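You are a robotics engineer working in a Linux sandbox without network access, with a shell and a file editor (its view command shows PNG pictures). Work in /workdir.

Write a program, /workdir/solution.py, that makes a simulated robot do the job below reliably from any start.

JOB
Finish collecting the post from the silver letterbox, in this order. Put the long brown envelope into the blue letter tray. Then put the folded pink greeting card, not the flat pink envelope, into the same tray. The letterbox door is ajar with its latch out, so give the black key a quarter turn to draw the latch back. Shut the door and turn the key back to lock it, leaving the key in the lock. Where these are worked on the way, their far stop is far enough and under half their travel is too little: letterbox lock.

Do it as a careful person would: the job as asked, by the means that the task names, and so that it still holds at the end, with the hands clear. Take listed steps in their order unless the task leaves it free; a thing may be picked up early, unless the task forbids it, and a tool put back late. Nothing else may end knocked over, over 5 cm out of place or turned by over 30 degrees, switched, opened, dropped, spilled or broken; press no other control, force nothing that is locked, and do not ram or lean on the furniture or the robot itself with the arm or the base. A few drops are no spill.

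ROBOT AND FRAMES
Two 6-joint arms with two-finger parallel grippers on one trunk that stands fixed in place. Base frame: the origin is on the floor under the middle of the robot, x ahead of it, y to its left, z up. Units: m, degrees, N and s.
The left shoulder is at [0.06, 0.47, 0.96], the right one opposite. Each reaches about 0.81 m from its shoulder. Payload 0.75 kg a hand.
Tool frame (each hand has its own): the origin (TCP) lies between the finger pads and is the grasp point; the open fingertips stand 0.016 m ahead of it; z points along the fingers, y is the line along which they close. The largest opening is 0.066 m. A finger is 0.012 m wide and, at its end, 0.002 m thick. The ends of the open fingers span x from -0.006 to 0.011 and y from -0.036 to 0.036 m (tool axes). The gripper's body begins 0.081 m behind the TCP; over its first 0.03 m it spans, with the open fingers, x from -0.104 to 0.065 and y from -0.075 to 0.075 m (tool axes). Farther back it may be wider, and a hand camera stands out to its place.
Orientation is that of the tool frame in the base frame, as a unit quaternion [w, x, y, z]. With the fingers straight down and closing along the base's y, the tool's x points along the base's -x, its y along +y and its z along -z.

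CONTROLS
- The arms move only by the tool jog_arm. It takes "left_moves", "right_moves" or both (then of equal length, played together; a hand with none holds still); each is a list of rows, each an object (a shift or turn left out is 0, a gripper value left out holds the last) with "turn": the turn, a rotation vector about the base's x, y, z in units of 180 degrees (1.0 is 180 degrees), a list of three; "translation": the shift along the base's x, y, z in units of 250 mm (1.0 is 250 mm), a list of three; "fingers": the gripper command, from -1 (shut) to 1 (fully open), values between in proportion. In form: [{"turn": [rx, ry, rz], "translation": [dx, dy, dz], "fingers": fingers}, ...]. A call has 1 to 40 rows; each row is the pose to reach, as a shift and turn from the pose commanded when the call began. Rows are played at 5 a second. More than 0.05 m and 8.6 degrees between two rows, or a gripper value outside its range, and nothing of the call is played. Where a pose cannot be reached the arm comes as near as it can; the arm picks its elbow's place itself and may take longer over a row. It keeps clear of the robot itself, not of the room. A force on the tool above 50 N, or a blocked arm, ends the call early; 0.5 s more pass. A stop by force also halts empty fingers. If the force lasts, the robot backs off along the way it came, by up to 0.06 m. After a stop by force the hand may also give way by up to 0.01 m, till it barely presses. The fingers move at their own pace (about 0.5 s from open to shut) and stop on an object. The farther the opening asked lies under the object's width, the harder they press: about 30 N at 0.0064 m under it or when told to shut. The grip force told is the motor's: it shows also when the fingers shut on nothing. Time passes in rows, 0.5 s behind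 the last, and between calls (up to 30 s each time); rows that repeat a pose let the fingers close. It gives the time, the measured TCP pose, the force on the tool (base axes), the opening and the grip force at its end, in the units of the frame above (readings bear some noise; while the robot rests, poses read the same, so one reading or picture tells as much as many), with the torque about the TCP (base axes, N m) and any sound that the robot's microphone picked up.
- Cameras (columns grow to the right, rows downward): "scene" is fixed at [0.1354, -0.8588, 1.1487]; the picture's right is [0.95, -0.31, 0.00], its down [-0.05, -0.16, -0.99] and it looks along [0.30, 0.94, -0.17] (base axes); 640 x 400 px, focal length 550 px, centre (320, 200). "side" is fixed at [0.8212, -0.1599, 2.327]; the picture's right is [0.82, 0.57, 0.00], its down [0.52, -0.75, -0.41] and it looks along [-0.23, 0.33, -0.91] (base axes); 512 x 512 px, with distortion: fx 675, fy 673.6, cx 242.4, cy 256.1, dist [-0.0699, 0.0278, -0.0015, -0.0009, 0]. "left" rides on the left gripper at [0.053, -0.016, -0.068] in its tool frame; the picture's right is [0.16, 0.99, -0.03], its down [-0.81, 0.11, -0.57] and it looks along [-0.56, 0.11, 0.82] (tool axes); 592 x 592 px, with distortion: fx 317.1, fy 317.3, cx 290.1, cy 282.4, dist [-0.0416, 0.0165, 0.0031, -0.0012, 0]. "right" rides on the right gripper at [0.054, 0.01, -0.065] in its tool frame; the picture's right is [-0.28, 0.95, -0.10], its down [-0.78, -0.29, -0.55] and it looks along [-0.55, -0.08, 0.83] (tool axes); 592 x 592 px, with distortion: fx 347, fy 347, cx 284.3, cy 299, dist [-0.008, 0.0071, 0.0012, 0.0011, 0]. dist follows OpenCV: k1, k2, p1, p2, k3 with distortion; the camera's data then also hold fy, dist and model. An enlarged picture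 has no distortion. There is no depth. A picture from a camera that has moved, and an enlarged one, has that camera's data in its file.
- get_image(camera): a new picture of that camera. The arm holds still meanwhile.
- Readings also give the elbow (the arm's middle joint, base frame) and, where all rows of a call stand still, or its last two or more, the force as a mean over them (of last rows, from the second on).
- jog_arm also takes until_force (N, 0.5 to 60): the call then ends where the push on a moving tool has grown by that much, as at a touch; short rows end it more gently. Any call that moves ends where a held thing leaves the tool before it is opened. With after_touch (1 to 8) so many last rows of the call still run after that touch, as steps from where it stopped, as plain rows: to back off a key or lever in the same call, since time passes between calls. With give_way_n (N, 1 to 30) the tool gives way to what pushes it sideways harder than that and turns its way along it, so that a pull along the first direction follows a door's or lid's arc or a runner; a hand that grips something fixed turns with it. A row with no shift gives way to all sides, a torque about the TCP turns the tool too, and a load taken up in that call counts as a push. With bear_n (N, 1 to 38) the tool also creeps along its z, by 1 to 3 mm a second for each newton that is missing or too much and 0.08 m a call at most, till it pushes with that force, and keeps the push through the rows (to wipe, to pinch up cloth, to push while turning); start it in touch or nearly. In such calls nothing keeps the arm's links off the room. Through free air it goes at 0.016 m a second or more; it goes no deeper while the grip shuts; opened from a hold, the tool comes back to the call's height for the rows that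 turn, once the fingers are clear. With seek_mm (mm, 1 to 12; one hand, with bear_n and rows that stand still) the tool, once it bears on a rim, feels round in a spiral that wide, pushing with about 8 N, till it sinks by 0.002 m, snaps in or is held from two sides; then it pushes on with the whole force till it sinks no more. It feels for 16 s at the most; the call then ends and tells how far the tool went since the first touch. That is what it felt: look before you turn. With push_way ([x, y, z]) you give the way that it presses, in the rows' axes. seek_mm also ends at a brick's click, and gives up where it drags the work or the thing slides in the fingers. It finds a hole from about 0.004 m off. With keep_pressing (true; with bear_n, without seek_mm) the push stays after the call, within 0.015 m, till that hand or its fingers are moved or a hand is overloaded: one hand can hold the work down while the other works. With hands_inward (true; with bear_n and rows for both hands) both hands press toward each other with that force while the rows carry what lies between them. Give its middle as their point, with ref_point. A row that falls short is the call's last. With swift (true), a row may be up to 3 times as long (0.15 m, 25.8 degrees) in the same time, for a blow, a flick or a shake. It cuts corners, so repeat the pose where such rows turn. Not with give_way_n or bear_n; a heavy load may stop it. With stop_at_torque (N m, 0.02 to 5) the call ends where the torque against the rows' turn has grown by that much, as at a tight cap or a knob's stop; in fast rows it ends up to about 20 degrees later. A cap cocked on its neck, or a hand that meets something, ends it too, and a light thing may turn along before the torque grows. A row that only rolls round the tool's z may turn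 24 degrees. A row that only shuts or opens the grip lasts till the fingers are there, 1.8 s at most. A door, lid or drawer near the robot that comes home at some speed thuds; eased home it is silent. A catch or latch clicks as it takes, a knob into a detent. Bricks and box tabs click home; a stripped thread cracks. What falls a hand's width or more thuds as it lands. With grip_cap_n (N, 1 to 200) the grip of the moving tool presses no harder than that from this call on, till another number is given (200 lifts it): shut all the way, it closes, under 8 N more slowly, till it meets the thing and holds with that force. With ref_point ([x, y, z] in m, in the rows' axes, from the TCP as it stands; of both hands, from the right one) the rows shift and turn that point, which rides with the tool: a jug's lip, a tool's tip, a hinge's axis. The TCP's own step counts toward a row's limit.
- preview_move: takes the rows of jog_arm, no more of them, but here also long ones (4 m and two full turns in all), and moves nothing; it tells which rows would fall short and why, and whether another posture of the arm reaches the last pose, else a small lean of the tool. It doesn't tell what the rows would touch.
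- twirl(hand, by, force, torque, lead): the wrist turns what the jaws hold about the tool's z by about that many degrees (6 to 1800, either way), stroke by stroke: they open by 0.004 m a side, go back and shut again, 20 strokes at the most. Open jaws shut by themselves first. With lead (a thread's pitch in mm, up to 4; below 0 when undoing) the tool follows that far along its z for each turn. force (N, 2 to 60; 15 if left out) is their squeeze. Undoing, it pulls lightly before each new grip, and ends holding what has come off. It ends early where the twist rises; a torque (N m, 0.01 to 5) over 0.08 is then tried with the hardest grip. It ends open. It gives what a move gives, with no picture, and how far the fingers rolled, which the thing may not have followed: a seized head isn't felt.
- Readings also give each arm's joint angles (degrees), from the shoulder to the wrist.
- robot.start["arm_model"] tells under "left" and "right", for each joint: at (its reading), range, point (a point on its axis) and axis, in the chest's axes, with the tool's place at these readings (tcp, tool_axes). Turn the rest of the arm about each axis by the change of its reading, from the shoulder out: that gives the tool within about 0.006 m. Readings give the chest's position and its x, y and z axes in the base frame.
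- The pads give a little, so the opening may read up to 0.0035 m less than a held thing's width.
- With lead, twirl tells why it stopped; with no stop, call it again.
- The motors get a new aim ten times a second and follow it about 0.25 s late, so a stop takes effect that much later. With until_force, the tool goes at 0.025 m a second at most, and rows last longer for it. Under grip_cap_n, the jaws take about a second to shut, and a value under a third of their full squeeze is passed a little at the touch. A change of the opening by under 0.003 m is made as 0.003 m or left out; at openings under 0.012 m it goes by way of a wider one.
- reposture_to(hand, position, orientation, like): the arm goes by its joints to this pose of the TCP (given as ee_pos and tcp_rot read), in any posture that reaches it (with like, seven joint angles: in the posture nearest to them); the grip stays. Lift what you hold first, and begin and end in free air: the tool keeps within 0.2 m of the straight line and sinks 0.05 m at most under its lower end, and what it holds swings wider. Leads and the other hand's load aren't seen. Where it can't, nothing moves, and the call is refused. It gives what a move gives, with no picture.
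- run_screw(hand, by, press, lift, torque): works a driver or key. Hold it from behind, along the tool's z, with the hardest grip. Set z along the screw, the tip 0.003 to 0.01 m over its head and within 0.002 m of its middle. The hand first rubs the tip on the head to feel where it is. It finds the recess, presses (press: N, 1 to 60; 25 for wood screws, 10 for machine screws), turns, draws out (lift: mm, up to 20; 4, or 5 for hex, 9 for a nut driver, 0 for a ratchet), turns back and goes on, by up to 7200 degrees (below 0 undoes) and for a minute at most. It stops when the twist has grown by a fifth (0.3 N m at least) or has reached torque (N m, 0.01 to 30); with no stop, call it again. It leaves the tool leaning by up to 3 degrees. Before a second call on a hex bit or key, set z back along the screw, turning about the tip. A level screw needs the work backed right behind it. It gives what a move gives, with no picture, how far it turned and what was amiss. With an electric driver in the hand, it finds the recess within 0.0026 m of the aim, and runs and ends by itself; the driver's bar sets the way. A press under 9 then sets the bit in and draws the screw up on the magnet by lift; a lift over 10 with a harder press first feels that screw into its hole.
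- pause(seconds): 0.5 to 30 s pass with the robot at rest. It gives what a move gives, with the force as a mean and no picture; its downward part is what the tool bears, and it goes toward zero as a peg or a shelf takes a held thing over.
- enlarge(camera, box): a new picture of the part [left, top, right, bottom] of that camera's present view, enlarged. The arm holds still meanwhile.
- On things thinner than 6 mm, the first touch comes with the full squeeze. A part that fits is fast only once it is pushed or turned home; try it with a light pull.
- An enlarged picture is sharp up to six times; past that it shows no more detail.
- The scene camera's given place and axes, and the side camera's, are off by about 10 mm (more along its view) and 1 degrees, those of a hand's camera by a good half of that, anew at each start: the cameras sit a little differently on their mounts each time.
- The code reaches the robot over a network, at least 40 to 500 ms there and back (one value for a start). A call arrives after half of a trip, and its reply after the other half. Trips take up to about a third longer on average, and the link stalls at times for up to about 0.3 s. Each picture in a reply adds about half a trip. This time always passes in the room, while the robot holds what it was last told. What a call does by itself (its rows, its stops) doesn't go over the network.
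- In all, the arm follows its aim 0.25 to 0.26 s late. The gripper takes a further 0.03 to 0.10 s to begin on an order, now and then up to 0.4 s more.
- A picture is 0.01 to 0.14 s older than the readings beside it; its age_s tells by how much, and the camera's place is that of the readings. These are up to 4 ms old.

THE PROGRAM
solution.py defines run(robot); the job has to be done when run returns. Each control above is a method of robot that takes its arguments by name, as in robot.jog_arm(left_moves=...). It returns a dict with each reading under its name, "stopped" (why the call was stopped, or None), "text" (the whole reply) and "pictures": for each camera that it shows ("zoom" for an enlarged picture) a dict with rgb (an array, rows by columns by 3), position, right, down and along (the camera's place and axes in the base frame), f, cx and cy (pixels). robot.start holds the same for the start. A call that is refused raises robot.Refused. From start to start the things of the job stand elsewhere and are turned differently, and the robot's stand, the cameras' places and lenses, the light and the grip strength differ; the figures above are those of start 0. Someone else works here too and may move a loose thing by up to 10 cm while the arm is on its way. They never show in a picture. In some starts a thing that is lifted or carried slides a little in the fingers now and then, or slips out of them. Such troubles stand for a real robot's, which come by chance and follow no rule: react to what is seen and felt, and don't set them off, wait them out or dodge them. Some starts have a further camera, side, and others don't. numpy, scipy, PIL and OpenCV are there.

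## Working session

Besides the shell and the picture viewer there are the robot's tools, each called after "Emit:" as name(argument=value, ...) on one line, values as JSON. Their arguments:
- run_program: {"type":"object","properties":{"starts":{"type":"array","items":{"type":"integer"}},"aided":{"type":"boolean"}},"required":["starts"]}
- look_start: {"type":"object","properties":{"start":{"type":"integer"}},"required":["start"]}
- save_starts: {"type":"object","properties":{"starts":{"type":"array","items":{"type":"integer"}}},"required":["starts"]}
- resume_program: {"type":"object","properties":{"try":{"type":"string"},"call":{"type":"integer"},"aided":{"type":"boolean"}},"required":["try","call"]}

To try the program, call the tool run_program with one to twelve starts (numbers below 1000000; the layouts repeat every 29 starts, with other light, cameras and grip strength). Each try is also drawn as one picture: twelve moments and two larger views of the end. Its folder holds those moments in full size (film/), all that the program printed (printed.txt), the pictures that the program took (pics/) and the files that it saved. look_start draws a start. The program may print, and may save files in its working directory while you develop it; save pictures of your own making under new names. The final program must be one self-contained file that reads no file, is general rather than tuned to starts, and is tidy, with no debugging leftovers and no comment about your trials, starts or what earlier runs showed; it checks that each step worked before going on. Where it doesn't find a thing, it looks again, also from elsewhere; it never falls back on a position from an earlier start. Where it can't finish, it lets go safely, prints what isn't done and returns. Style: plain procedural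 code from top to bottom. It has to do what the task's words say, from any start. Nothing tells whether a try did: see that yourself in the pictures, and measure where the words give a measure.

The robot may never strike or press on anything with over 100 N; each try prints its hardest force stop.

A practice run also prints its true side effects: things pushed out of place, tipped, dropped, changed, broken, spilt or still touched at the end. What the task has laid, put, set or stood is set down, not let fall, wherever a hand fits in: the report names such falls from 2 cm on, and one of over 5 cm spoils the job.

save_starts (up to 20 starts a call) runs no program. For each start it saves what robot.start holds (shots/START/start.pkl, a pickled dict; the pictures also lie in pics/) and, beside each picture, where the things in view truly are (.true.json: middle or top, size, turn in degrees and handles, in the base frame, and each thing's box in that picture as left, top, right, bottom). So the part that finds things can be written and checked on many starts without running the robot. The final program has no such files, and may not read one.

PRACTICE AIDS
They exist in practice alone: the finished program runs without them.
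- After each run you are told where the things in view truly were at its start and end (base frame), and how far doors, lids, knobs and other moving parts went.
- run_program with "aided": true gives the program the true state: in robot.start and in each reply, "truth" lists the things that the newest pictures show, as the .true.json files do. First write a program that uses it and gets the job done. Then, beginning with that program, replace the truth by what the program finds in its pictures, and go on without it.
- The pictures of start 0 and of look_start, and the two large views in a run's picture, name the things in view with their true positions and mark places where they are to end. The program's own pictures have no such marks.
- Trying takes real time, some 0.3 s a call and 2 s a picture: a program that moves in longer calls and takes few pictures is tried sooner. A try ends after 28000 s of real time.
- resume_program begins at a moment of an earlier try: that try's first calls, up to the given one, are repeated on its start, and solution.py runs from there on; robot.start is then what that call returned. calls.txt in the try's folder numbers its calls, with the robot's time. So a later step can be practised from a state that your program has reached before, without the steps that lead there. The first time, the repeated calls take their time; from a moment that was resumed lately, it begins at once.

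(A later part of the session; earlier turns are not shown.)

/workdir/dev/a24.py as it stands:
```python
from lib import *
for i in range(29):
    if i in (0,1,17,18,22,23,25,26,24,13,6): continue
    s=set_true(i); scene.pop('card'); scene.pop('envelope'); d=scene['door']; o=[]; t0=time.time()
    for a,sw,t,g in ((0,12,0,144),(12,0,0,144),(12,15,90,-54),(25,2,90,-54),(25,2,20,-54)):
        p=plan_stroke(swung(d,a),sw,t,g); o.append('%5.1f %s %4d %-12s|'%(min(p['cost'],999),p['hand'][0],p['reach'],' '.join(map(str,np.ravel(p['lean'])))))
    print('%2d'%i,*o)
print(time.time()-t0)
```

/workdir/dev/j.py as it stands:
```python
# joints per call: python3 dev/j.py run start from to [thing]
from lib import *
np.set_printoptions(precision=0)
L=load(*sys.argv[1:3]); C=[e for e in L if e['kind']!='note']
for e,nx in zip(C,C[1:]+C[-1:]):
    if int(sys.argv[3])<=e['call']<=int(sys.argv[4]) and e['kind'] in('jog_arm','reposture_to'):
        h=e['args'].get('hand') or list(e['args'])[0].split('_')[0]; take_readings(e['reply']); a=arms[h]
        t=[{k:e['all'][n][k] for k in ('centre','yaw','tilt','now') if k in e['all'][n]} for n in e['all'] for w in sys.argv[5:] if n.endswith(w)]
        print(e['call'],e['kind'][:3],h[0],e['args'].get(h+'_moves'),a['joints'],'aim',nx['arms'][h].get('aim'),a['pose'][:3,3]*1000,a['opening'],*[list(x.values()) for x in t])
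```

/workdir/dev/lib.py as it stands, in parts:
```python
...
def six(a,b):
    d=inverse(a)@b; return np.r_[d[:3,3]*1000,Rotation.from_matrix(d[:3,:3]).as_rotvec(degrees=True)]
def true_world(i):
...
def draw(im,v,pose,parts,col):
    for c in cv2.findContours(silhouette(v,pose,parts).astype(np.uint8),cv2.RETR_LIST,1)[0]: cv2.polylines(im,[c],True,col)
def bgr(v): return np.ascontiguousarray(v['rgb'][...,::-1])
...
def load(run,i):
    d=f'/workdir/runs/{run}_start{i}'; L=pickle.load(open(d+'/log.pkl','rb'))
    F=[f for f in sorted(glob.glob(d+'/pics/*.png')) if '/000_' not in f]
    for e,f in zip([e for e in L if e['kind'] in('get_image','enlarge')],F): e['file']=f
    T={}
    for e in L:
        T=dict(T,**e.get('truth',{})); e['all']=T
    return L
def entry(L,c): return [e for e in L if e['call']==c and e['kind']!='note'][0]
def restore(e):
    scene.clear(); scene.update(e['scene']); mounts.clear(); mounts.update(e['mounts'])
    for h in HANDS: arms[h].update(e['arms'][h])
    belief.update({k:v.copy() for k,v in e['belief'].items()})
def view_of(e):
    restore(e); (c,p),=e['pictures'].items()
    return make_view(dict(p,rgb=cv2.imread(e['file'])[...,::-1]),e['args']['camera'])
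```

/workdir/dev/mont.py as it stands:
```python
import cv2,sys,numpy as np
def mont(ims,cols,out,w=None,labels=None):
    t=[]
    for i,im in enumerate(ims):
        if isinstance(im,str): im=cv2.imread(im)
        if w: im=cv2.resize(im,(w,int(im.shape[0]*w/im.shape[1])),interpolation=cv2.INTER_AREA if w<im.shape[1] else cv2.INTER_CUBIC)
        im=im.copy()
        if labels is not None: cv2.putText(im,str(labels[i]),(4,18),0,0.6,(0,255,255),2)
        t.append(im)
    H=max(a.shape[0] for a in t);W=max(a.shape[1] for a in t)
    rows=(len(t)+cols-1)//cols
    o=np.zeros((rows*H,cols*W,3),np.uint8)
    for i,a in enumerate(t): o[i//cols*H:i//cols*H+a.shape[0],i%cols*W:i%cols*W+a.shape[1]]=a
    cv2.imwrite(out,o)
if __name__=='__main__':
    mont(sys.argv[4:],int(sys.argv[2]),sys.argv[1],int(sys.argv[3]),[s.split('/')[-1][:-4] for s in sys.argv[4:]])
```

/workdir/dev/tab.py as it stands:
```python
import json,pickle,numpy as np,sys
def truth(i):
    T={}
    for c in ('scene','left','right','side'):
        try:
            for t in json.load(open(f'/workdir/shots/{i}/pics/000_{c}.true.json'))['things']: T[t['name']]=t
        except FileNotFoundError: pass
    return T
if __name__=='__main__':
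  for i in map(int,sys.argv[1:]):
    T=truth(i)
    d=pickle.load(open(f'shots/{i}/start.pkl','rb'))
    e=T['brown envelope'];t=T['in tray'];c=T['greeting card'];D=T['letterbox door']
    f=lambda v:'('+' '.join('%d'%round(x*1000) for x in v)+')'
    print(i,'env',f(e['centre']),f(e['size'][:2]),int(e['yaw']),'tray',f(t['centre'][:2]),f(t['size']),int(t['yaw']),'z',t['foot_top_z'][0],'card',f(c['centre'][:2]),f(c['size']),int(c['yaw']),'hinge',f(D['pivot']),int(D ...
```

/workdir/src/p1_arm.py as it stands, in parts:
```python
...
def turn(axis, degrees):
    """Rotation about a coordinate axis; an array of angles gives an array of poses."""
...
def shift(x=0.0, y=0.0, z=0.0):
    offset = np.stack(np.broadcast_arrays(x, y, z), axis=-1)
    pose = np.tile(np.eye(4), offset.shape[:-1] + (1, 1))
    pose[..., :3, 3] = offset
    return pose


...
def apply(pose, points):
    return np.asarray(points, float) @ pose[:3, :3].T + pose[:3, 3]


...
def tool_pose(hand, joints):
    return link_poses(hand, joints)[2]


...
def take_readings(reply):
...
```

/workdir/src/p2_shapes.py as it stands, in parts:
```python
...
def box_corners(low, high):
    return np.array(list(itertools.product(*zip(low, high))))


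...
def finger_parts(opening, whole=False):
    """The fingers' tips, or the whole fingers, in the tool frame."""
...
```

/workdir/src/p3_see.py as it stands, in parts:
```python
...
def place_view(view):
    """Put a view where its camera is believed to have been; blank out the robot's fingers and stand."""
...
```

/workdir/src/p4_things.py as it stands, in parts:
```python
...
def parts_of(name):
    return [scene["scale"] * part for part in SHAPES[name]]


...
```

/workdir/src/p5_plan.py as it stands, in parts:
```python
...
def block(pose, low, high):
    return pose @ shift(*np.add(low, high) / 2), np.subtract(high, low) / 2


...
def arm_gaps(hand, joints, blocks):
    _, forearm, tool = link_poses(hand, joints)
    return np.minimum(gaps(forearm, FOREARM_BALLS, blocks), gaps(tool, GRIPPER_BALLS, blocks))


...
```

Emit:
resume_program(try="024_start126", call=133, aided=true)

```text
start 126: the program ran to its end; ended at 275 s after 8 calls; force stops 0; side effects: the hand isn't clear of letterbox lock; picture: runs/028_start126/film.png
truly, at the start (base frame, m): brown envelope middle [0.483, 0.452, 0.94], turned -50.0 degrees; in tray middle [0.161, 0.649, 0.7], turned 159.0 degrees; greeting card middle [0.267, 0.201, 0.738], turned -93.0 degrees; letterbox lock middle [0.454, 0.326, 0.802], turned to 0.0 degrees (shut 0.0, open 90.0); letterbox door middle [0.431, 0.384, 0.797], turned to 25.0 degrees (shut 0.0, open 112.0); black key middle [0.438, 0.329, 0.801], turned 15.0 degrees; letterbox middle [0.493, 0.426, 0.805], turned -50.0 degrees
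truly, at the end (base frame, m): brown envelope middle [0.145, 0.604, 0.674], turned -110.0 degrees; in tray middle [0.161, 0.649, 0.7], turned 159.0 degrees; greeting card middle [0.151, 0.61, 0.7], turned 167.0 degrees; letterbox lock middle [0.511, 0.36, 0.802], turned to 0.9 degrees (shut 0.0, open 90.0); letterbox door middle [0.461, 0.396, 0.797], turned to 0.2 degrees (shut 0.0, open 112.0); black key middle [0.491, 0.345, 0.8], turned 58.0 degrees; letterbox middle [0.488, 0.427, 0.805], turned -41.0 degrees; ink pad middle [0.671, 0.126, 0.677], turned -104.0 degrees; rubber stamp middle [0.765, 0.436, 0.706], turned 2.0 degrees
truly, parts that move: letterbox lock turns from 0 (shut) to 90 (open) degrees: 0 at the start, 0 to 90 on the way, 0.9 at the end; letterbox door turns from 0 (shut) to 112 (open) degrees: 25 at the start, -0 to 25 on the way, 0.2 at the end
s w34.6 -12 -2 6 58.0 h 0.0 0.0 | soft w4.8 -12 0 3 58.0 h 1.4 1.1 | in w5.1 -13 0 2 58.0 h 1.9 1.0 | in w5.1 -12 0 2 58.0 h 4.8 1.4 | in w4.8 -11 1 4 58.0 h 7.3 1.9 | tw w5.1 -11 1 7 57.0 h 7.3 2.2 | tw w5.1 -11 0 5 57.0 h 7.6 1.0 | tw w4.8 -11 1 4 57.0 h 7.7 2.0 | 0.025 w25.0 -11 -2 6 58.0 h 9.1 2.0 |
```

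```bash
cd /workdir && cat > dev/a30.py <<'E'
# survey pictures with the true shapes through the final belief: python3 dev/a30.py run start lastcall
from lib import *
run,i,last=sys.argv[1],int(sys.argv[2]),int(sys.argv[3]); L=load(run,i); ims=[];labs=[]
fin=entry(L,last+1)
for e in [e for e in L if e['kind']=='get_image' and e['call']<=last]:
    v=view_of(e); restore(fin); place_view(v); im=bgr(v)
    for n in ('tray','envelope','card'):
        if n in scene: draw(im,v,scene[n],parts_of(n),(0,255,0))
    if v['camera'] in HANDS: draw(im,v,v['tool'],finger_parts(v['opening']),(0,0,255))
    ims.append(im); labs.append('%d %s'%(e['call'],v['camera']))
mont(ims,5,'tmp/m.png',300,labs)
np.set_printoptions(precision=3); print({k:belief['mean'][SLOT[k]] for k in ('room','left','right','scene','side')})
W,s,d=true_world(i); print(s,d,[six(W[n],scene[n]).round() for n in ('tray','envelope','card')])
E
python3 dev/a30.py 024 127 32
```

```text
{'room': array([1.03 , 0.694]), 'left': array([-0.422, -1.725,  0.632, -1.117,  4.109, -1.332]), 'right': array([ 0.199, -0.341, -0.493,  1.423,  1.869, -3.395]), 'scene': array([-0.007, -0.007,  0.008,  0.007, -0.021, -0.007]), 'side': array([-0.01 , -0.012, -0.016,  0.014, -0.005, -0.003])}
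1.0015128593040847 0.691 [array([  6., -70.,   8.,  -0.,  -0., -91.]), array([-8., 31.,  8.,  0.,  0., -1.]), array([-21., -12.,   2.,   0.,   0.,   1.])]
```

View /workdir/tmp/m.png

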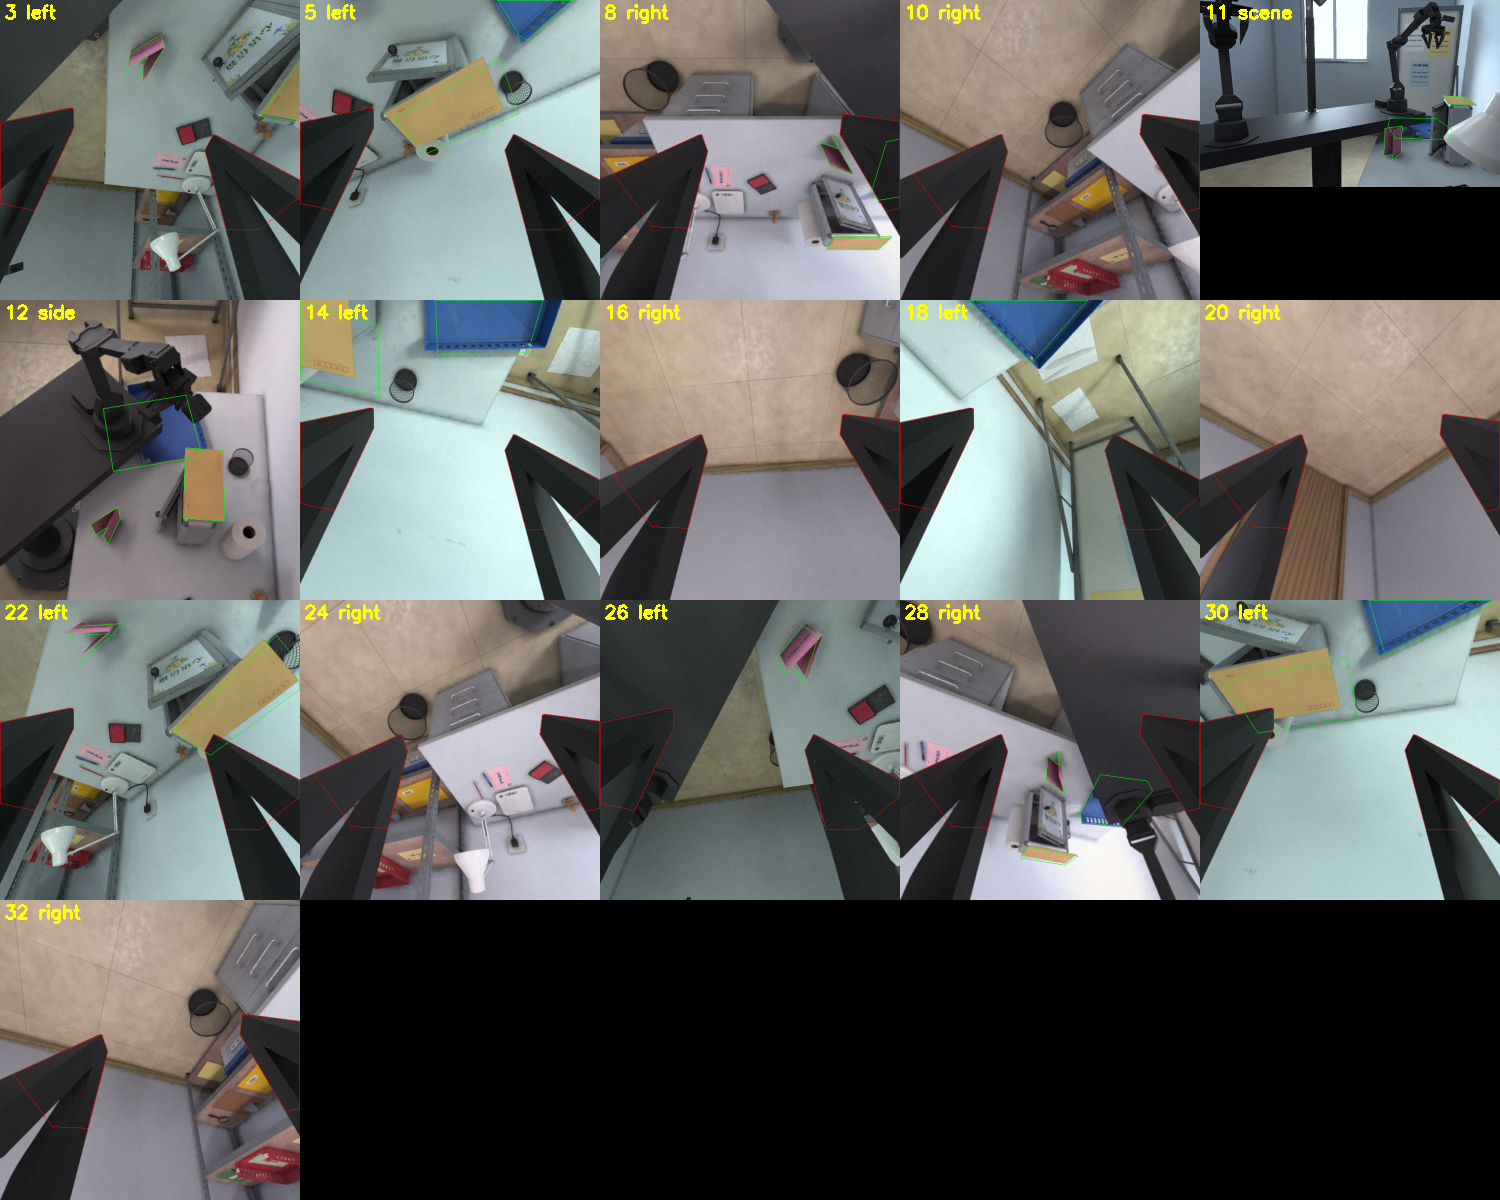

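```bash
cd /workdir
awk '$1>=142 && $1<=152' runs/024_start119/notes.txt | cut -c1-220; python3 dev/j.py 024 119 142 151; awk '$1>=185 && $1<=190' runs/024_start119/notes.txt | cut -c1-120; for i in 118 136 1013 1020 2045; do echo $i $(grep -E '^[0-9]+ (t-?[0-9]+ |held)' runs/024_start$i/notes.txt | cut -d' ' -f2-4 | sed 's/\.[0-9]$//' | tr '\n' ' '); done; grep -c ASTRAY runs/024*/notes.txt | tr '\n' ' '
```

```text
142 ~51/15
143 ASTRAY [-54.  12. 163. -91. -90. -85.] [ -50.   28.  160.  -87.  -91. -103.]
145 door 0.9 [2, 4, -2, 0, 0, 1]
145 chi0
145 KEY -3 3 19 L0.0 D12.6
146 ~44/51
147 ASTRAY [-54.  12. 163. -90. -90. -85.] [ -35.   28.  159.  -73.  -92. -104.]
149 ASTRAY [-54.  12. 163. -90. -90. -85.] [ -49.   28.  160.  -87.  -91. -106.]
152 door 0.9 [-1, 0, -1, 0, 0, 0]
152 chi0
152 KEY -6 0 17 L0.0 D12.6
152 stroke left ((0, 0), (0, 0)) 144 2.1 ajar 13.0
142 jog l 25 [-55.   9. 163. -92. -91. -87.] aim [-55.   9. 163. -92. -91. -86.] [305. 467. 951.] 0.0659
143 jog l 4 [-54.  12. 163. -91. -90. -89.] aim [-54.  12. 163. -91. -90. -89.] [306. 470. 943.] 0.0659
144 rep l None [-54.  12. 163. -91. -90. -89.] aim [-54.  11. 163. -91. -90. -89.] [306. 471. 943.] 0.0659
146 jog l 3 [-54.  12. 163. -91. -90. -89.] aim [-54.  11. 163. -91. -90. -89.] [305. 471. 943.] 0.035
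147 jog l 5 [-53.  12. 163. -91. -90. -90.] aim [-53.  12. 163. -91. -90. -90.] [307. 472. 942.] 0.035
148 rep l None [-53.  12. 163. -91. -90. -90.] aim [-53.  12. 163. -91. -90. -90.] [307. 472. 942.] 0.035
149 jog l 8 [-53.  12. 163. -91. -90. -90.] aim [-53.  12. 163. -91. -90. -90.] [307. 472. 942.] 0.035
150 rep l None [-53.  12. 163. -91. -90. -90.] aim [-53.  12. 163. -91. -90. -90.] [307. 472. 942.] 0.035
151 jog l 3 [-53.  12. 163. -91. -90. -90.] aim [-53.  12. 163. -91. -90. -90.] [307. 472. 942.] 0.0659
185 ~51/60
186 ~2/0
187 ~2/-0
188 ~1/0
189 ~1/-0
190 held 0.0048
118 held 0.0045 t24 w4.6 L6 t48 w4.5 L29 t72 w4.4 L52 t96 w4.4 L76 t101 w4.4 L81 t106 w4.4 L86 held 0.0042 t98 w4.2 L86 t103 w4.3 L86 t108 w4.4 L89 held 0.0042 t66 w4.4 L85 t42 w4.4 L61 t18 w4.5 L37 t-6 w4.8 L13 t-11 w4.8 L8 t-16 w4.8 L3
136 held 0.0046 t24 w5.4 L0 t48 w5.3 L22 t72 w5.3 L46 t96 w5.3 L71 t102 w5.3 L76 t107 w5.3 L81 t112 w5.1 L86 held 0.0043 t63 w5.1 L86 t39 w5.3 L63 t15 w5.7 L40 t-9 w5.7 L16 t-14 w5.7 L11 t-19 w5.7 L6 t-24 w5.7 L1
1013 held 0.0044 t24 w4.8 L8 t48 w4.4 L31 t72 w4.4 L54 t96 w4.4 L78 t101 w4.4 L83 t106 w4.4 L88 held 0.0044 t63 w4.4 L78 t39 w4.4 L55 t15 w4.4 L32 t-8 w4.4 L9 t-13 w4.4 L4 t-18 w4.4 L0
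1020 held 0.0044 t21 w4.4 L4 t45 w4.4 L26 t69 w4.4 L50 t93 w4.4 L74 t98 w4.4 L78 t103 w4.4 L84 t108 w4.4 L89 held 0.0044 t66 w4.4 L85 t42 w4.4 L61 t18 w4.4 L37 t-6 w4.8 L12 t-9 w4.8 L7
2045 held 0.004 t24 w4.3 L4 t48 w4.3 L27 t72 w4.3 L52 t96 w4.3 L75 t101 w4.3 L80 t106 w4.3 L85 held 0.004 t69 w4.0 L86 t45 w4.7 L67 t21 w4.7 L43 t-3 w4.7 L19 t-8 w4.7 L14 t-13 w4.7 L8 t-18 w4.7 L4
runs/024_start1013/notes.txt:0 runs/024_start1020/notes.txt:0 runs/024_start118/notes.txt:1 runs/024_start119/notes.txt:13 runs/024_start122/notes.txt:0 runs/024_start126/notes.txt:0 runs/024_start127/notes.txt:0 runs/024_start136/notes.txt:0 runs/024_start144/notes.txt:0 runs/024_start2045/notes.txt:0 
```

```bash
cd /workdir && python3 - <<'E'
import sys; sys.path.insert(0,'/workdir/dev')
from lib import *
import re,os
np.set_printoptions(precision=0)
for d in sorted(glob.glob('/workdir/runs/0*_start*')):
    run,i=re.findall(r'(\d+)_start(\d+)',d)[0]
    if run<'019' or not os.path.exists(d+'/log.pkl'): continue
    L=[e for e in load(run,int(i)) if e['kind']=='jog_arm']
    for a,e in zip(L,L[1:]):
        h=list(e['args'])[0].split('_')[0]; restore(e); take_readings(a['reply']); j0=arms[h]['read']; take_readings(e['reply'])
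        t=[l for l in e['reply']['text'].split('\n') if not re.match(r'(left_|right_|chest|t:|heard|truth)',l)]
        t=' '.join(t)
        if ('reach' in t or 'short' in t or 'block' in t or 'itself' in t): print(run,i,e['call'],h,j0,arms[h]['read'],t[:260])
        elif arms[h]['read'][2]>157 and abs(j0-arms[h]['read']).max()>8: print('   ok',run,i,e['call'],arms[h]['read'])
E
```

```text
019 0 25 left [ 23.  -6. 141.  63. -62.  50.] [ 15. -52. 122.  46.  -2.  66.] left hand out of reach, approached as far as the arm can: row 26 (row 26: the arm can't take that pose from this posture; short by 0.007 m and 2.0 degrees) left joints allow a turn about the tool's z of: [150.0, -360.0]
019 4 192 right [ 16. -54.  92. -35.  99.  15.] [ 12. -46.  80.  -6. 117.   9.] right hand out of reach, approached as far as the arm can: row 14 (row 14: the arm can't take that pose from this posture; short by 0.007 m and 1.0 degrees) right joints allow a turn about the tool's z of: [170.0, -200.0]
   ok 022 22 81 [  6.  17. 158.   8. -73. -72.]
023 2 52 left [-50.  49. 130. -80. -96.   4.] [-56.  50. 131. -87. -96.   3.] left hand out of reach, approached as far as the arm can: row 6 (row 6: the arm would meet the robot's body; short by 0.005 m and 0.0 degrees) left joints allow a turn about the tool's z of: [170.0, -170.0]
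023 2 55 left [-54.  50. 131. -85. -96.   4.] [  -9.  -47.   88. -149.  -62.   25.] left hand out of reach, approached as far as the arm can: row 26 (row 26: the arm can't take that pose from this posture; short by 0.015 m and 3.0 degrees) left joints allow a turn about the tool's z of: [150.0, -200.0]
024 118 107 left [-50.  46. 132. -81. -91.   5.] [-56.  46. 132. -87. -92.   3.] left hand out of reach, approached as far as the arm can: row 6 (row 6: the arm would meet the robot's body; short by 0.004 m and 0.0 degrees) left joints allow a turn about the tool's z of: [170.0, -170.0]
024 118 110 left [-54.  46. 132. -85. -92.   4.] [  -8.  -46.   86. -151.  -62.   38.] left hand out of reach, approached as far as the arm can: row 26 (row 26: the arm can't take that pose from this posture; short by 0.008 m and 1.0 degrees) left joints allow a turn about the tool's z of: [130.0, -220.0]
   ok 024 119 142 [-55.   9. 163. -92. -91. -87.]
024 119 143 left [-55.   9. 163. -92. -91. -87.] [-54.  12. 163. -91. -90. -89.] left hand out of reach, approached as far as the arm can: row 1 (row 1: the arm would meet the robot's body; short by 0.006 m and 1.0 degrees) left joints allow a turn about the tool's z of: [260.0, 0.0]
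024 119 147 left [-54.  12. 163. -91. -90. -89.] [-53.  12. 163. -91. -90. -90.] left hand out of reach, approached as far as the arm can: row 1 (row 1: the arm would meet the robot's body; short by 0.013 m and 0.0 degrees) left joints allow a turn about the tool's z of: [260.0, 0.0]
024 119 149 left [-53.  12. 163. -91. -90. -90.] [-53.  12. 163. -91. -90. -90.] left hand out of reach, approached as far as the arm can: row 1 (row 1: the arm would meet the robot's body; short by 0.008 m and 0.0 degrees) left joints allow a turn about the tool's z of: [260.0, 0.0]
024 119 155 left [-90. -56. 144. -99. -91. -41.] [-55.   9. 162. -92. -90. -93.] left hand out of reach, approached as far as the arm can: row 24 (row 24: the arm would meet the robot's body; short by 0.009 m and 2.0 degrees) left joints allow a turn about the tool's z of: [260.0, 0.0]
024 119 156 left [-55.   9. 162. -92. -90. -93.] [-55.   9. 162. -92. -90. -93.] left hand out of reach, approached as far as the arm can: row 1 (row 1: the arm would meet the robot's body; short by 0.012 m and 2.0 degrees) left joints allow a turn about the tool's z of: [260.0, 0.0]
024 119 160 left [-55.   9. 162. -92. -90. -93.] [-54.  11. 162. -91. -90. -95.] left hand out of reach, approached as far as the arm can: row 1 (row 1: the arm would meet the robot's body; short by 0.009 m and 1.0 degrees) left joints allow a turn about the tool's z of: [270.0, 0.0]
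024 119 162 left [-54.  11. 162. -91. -90. -95.] [-54.  10. 162. -91. -90. -95.] left hand out of reach, approached as far as the arm can: row 1 (row 1: the arm would meet the robot's body; short by 0.008 m and 1.0 degrees) left joints allow a turn about the tool's z of: [270.0, 0.0]
024 119 168 left [-62. -50. 139. -99. -74. -46.] [-55.  10. 161. -92. -90. -93.] left hand out of reach, approached as far as the arm can: row 26 (row 26: the arm would meet the robot's body; short by 0.006 m and 1.0 degrees) left joints allow a turn about the tool's z of: [260.0, 0.0]
024 119 169 left [-55.  10. 161. -92. -90. -93.] [-55.  10. 161. -92. -90. -93.] left hand out of reach, approached as far as the arm can: row 1 (row 1: the arm would meet the robot's body; short by 0.013 m and 2.0 degrees) left joints allow a turn about the tool's z of: [260.0, 0.0]
024 119 173 left [-55.  10. 161. -92. -90. -93.] [-54.  10. 161. -92. -90. -94.] left hand out of reach, approached as far as the arm can: row 1 (row 1: the arm would meet the robot's body; short by 0.013 m and 1.0 degrees) left joints allow a turn about the tool's z of: [270.0, 0.0]
024 119 175 left [-54.  10. 161. -92. -90. -94.] [-54.  10. 161. -92. -90. -94.] left hand out of reach, approached as far as the arm can: row 1 (row 1: the arm would meet the robot's body; short by 0.007 m and 1.0 degrees) left joints allow a turn about the tool's z of: [270.0, 0.0]
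024 119 181 left [-94. -52. 149. -95. -97. -50.] [-56.   9. 162. -93. -90. -90.] left hand out of reach, approached as far as the arm can: row 24 (row 24: the arm would meet the robot's body; short by 0.003 m and 1.0 degrees) left joints allow a turn about the tool's z of: [260.0, 0.0]
024 119 182 left [-56.   9. 162. -93. -90. -90.] [-56.   9. 162. -93. -90. -90.] left hand out of reach, approached as far as the arm can: row 1 (row 1: the arm would meet the robot's body; short by 0.014 m and 2.0 degrees) left joints allow a turn about the tool's z of: [260.0, 0.0]
   ok 024 119 186 [ -34.   28.  159.  -72.  -91. -104.]
   ok 024 119 192 [-33.  26. 159. -72. -90. -80.]
   ok 024 119 193 [-34.  26. 158. -72. -91. -58.]
   ok 024 119 194 [-34.  26. 158. -72. -91. -40.]
   ok 024 119 195 [-34.  26. 158. -72. -91. -24.]
   ok 024 119 196 [-33.  27. 158. -72. -91.  -3.]
   ok 024 119 197 [-34.  26. 158. -72. -90.  12.]
   ok 024 119 201 [-33.  27. 158. -73. -91.  -5.]
   ok 024 119 204 [-47.  27. 160. -86. -89.  -8.]
   ok 024 119 209 [-49.  10. 160. -90. -90.   2.]
   ok 024 119 210 [-44.  28. 158. -85. -90. -13.]
   ok 024 119 213 [-31.  26. 158. -71. -91. -11.]
024 119 342 left [ -3. -35.  29.   8. 116.   6.] [-12. -30.  46.  10. 118.  -9.] left hand out of reach, approached as far as the arm can: row 10 (row 10: the arm can't take that pose from this posture; short by 0.005 m and 1.0 degrees) left joints allow a turn about the tool's z of: [190.0, -170.0]
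   ok 024 122 26 [   9.  -38.  159.  -80.  -24. -130.]
```

```bash
cd /workdir && python3 - <<'E'
import sys; sys.path.insert(0,'/workdir/dev')
from lib import *
np.set_printoptions(precision=0)
blk=box_corners((-0.107,-0.021,-0.125),(-0.06,0.021,-0.081))
for t,j in [('stall',[-54,12,163,-91,-90,-89]),('stall',[-55,9,162,-92,-90,-93]),('stall',[-54,10,161,-92,-90,-94]),('ok',[-34,28,159,-72,-91,-104]),('ok',[-49,10,160,-90,-90,2]),('want',[-50,28,160,-87,-91,-103])]:
    j=np.array(j,float); P=tool_pose('left',j); c=apply(turn(Z,-j[0])@shift(*-SHOULDER['left'])@P,blk[:4])
    print(t,arm_gaps('left',j,[block(shift(*SHOULDER['left']), (-0.06, -0.06, -0.13), (0.06, 0.06, 0.03))])*1000,(c*1000).tolist().__repr__().replace(' ','') if 0 else (c*1000).round().astype(int).tolist())
E
python3 dev/a24.py
```

```text
stall 21.68748923817343 [[37, 73, -4], [37, 117, -4], [40, 73, -46], [39, 117, -46]]
stall 23.933762019419298 [[41, 71, -11], [40, 115, -12], [50, 71, -52], [48, 115, -53]]
stall 27.074909638652084 [[46, 71, -15], [45, 115, -15], [56, 71, -56], [54, 115, -56]]
ok 39.21553575504854 [[77, 105, -55], [90, 147, -56], [81, 102, -97], [95, 144, -98]]
ok 38.357691609906915 [[169, 75, 99], [169, 119, 99], [127, 75, 93], [127, 119, 93]]
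want 31.603099944379508 [[47, 80, -48], [50, 124, -47], [51, 81, -90], [54, 125, -89]]
 2 103.3 l  144 0 10 0 6    |   4.0 l  144 12 2 6 0    |   1.8 l  -34 -20 -20 6 0 |   0.5 l  -54 -6 -6 6 0   |   0.1 l  -54 6 6 0 0     |
 3 110.9 l   69 12 12 6 0   |   2.3 l  144 0 0 0 0     |   1.3 l  -54 -6 -6 6 6   |   0.5 l  -54 0 0 0 0     |   0.2 l  -54 6 6 0 0     |
 4   0.4 l  144 0 0 0 0     |   0.4 l  144 0 0 0 0     |   1.5 r  -54 0 0 0 6     |   1.1 r  -54 0 0 0 0     |   0.6 r  -54 12 12 6 0   |
 5   1.7 l  124 -6 -6 6 -6  |   1.7 l  124 -6 -6 6 -6  |   1.6 r  -54 0 0 0 6     |   1.1 r  -54 0 0 0 0     |   0.6 r  -54 6 6 6 0     |
 7   1.0 l  144 -6 -6 6 -6  |   0.9 l  144 0 0 0 0     |   3.3 l   -9 -20 -20 6 -6|   3.3 l   -9 -20 -20 6 -6|   1.7 r  -54 12 12 6 6   |
 8   1.6 l  144 -6 -6 6 -6  |   1.6 l  144 -6 -6 6 -6  |   1.1 r  -54 0 0 6 6     |   0.6 r  -54 0 0 6 0     |   0.3 r  -54 6 6 6 0     |
 9   1.6 l  144 -6 -6 6 -6  |   1.6 l  144 -6 -6 6 -6  |   1.4 r  -54 0 0 6 6     |   0.9 r  -54 0 0 6 0     |   0.4 r  -54 6 6 6 0     |
10   4.5 l  144 20 10 6 0   |   0.8 l  144 6 6 6 0     |   1.1 l  -54 -6 -6 6 6   |   0.4 l  -54 0 0 6 0     |   0.1 l  -54 6 6 0 0     |
11   5.7 l  144 20 10 6 0   |   1.6 l  144 6 6 6 0     |   1.3 l  -54 -12 -12 6 0 |   0.3 l  -54 0 0 6 0     |   0.1 l  -54 6 6 0 0     |
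12   1.4 l  144 -6 -6 6 -6  |   1.4 l  144 -6 -6 6 -6  |   2.4 r  -54 0 -10 6 0   |   1.1 r  -34 0 0 0 0     |   0.5 r  -54 6 6 6 0     |
14   0.2 l  144 0 0 0 0     |   0.2 l  144 0 0 0 0     |   1.8 l  -34 -20 -20 6 0 |   1.8 l  -34 -20 -20 6 0 |   0.9 r  -54 12 12 6 0   |
15   2.4 r  144 6 -4 6 0    |   1.7 r  124 0 0 6 6     |   1.0 r  -34 -6 -6 6 0   |   0.5 r  -54 0 0 6 0     |   0.2 r  -54 6 6 6 0     |
16   5.7 l  144 20 10 6 0   |   1.4 l  144 6 6 6 0     |   1.3 l  -34 -20 -20 6 0 |   0.4 l  -54 0 0 6 0     |   0.1 l  -54 6 6 0 0     |
19   0.8 l  144 0 0 0 0     |   0.8 l  144 0 0 0 0     |   1.5 r  -54 0 0 0 6     |   1.0 r  -54 0 0 0 0     |   0.5 r  -54 6 6 6 0     |
20   3.5 l  144 12 12 6 0   |   0.6 l  144 6 6 6 0     |   0.7 l  -34 -12 -12 6 0 |   0.3 l  -54 0 0 6 0     |   0.1 l  -54 6 6 0 0     |
21   2.0 r  144 6 -4 6 0    |   0.8 r  144 0 0 0 0     |   0.8 r  -54 0 0 6 0     |   0.5 r  -54 0 0 6 0     |   0.2 r  -54 6 6 6 0     |
27 103.4 l  144 0 10 0 6    |   2.2 l  144 6 6 6 0     |   1.5 l  -34 -20 -20 6 0 |   0.3 l  -54 0 0 6 0     |   0.1 l  -54 6 6 0 0     |
28   1.6 r  124 12 12 0 0   |   0.8 r  124 0 0 6 0     |   0.3 r  -54 0 0 0 0     |   0.0 r  -54 0 0 0 0     |   0.0 r  -54 0 0 0 0     |
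1.6043975353240967
```

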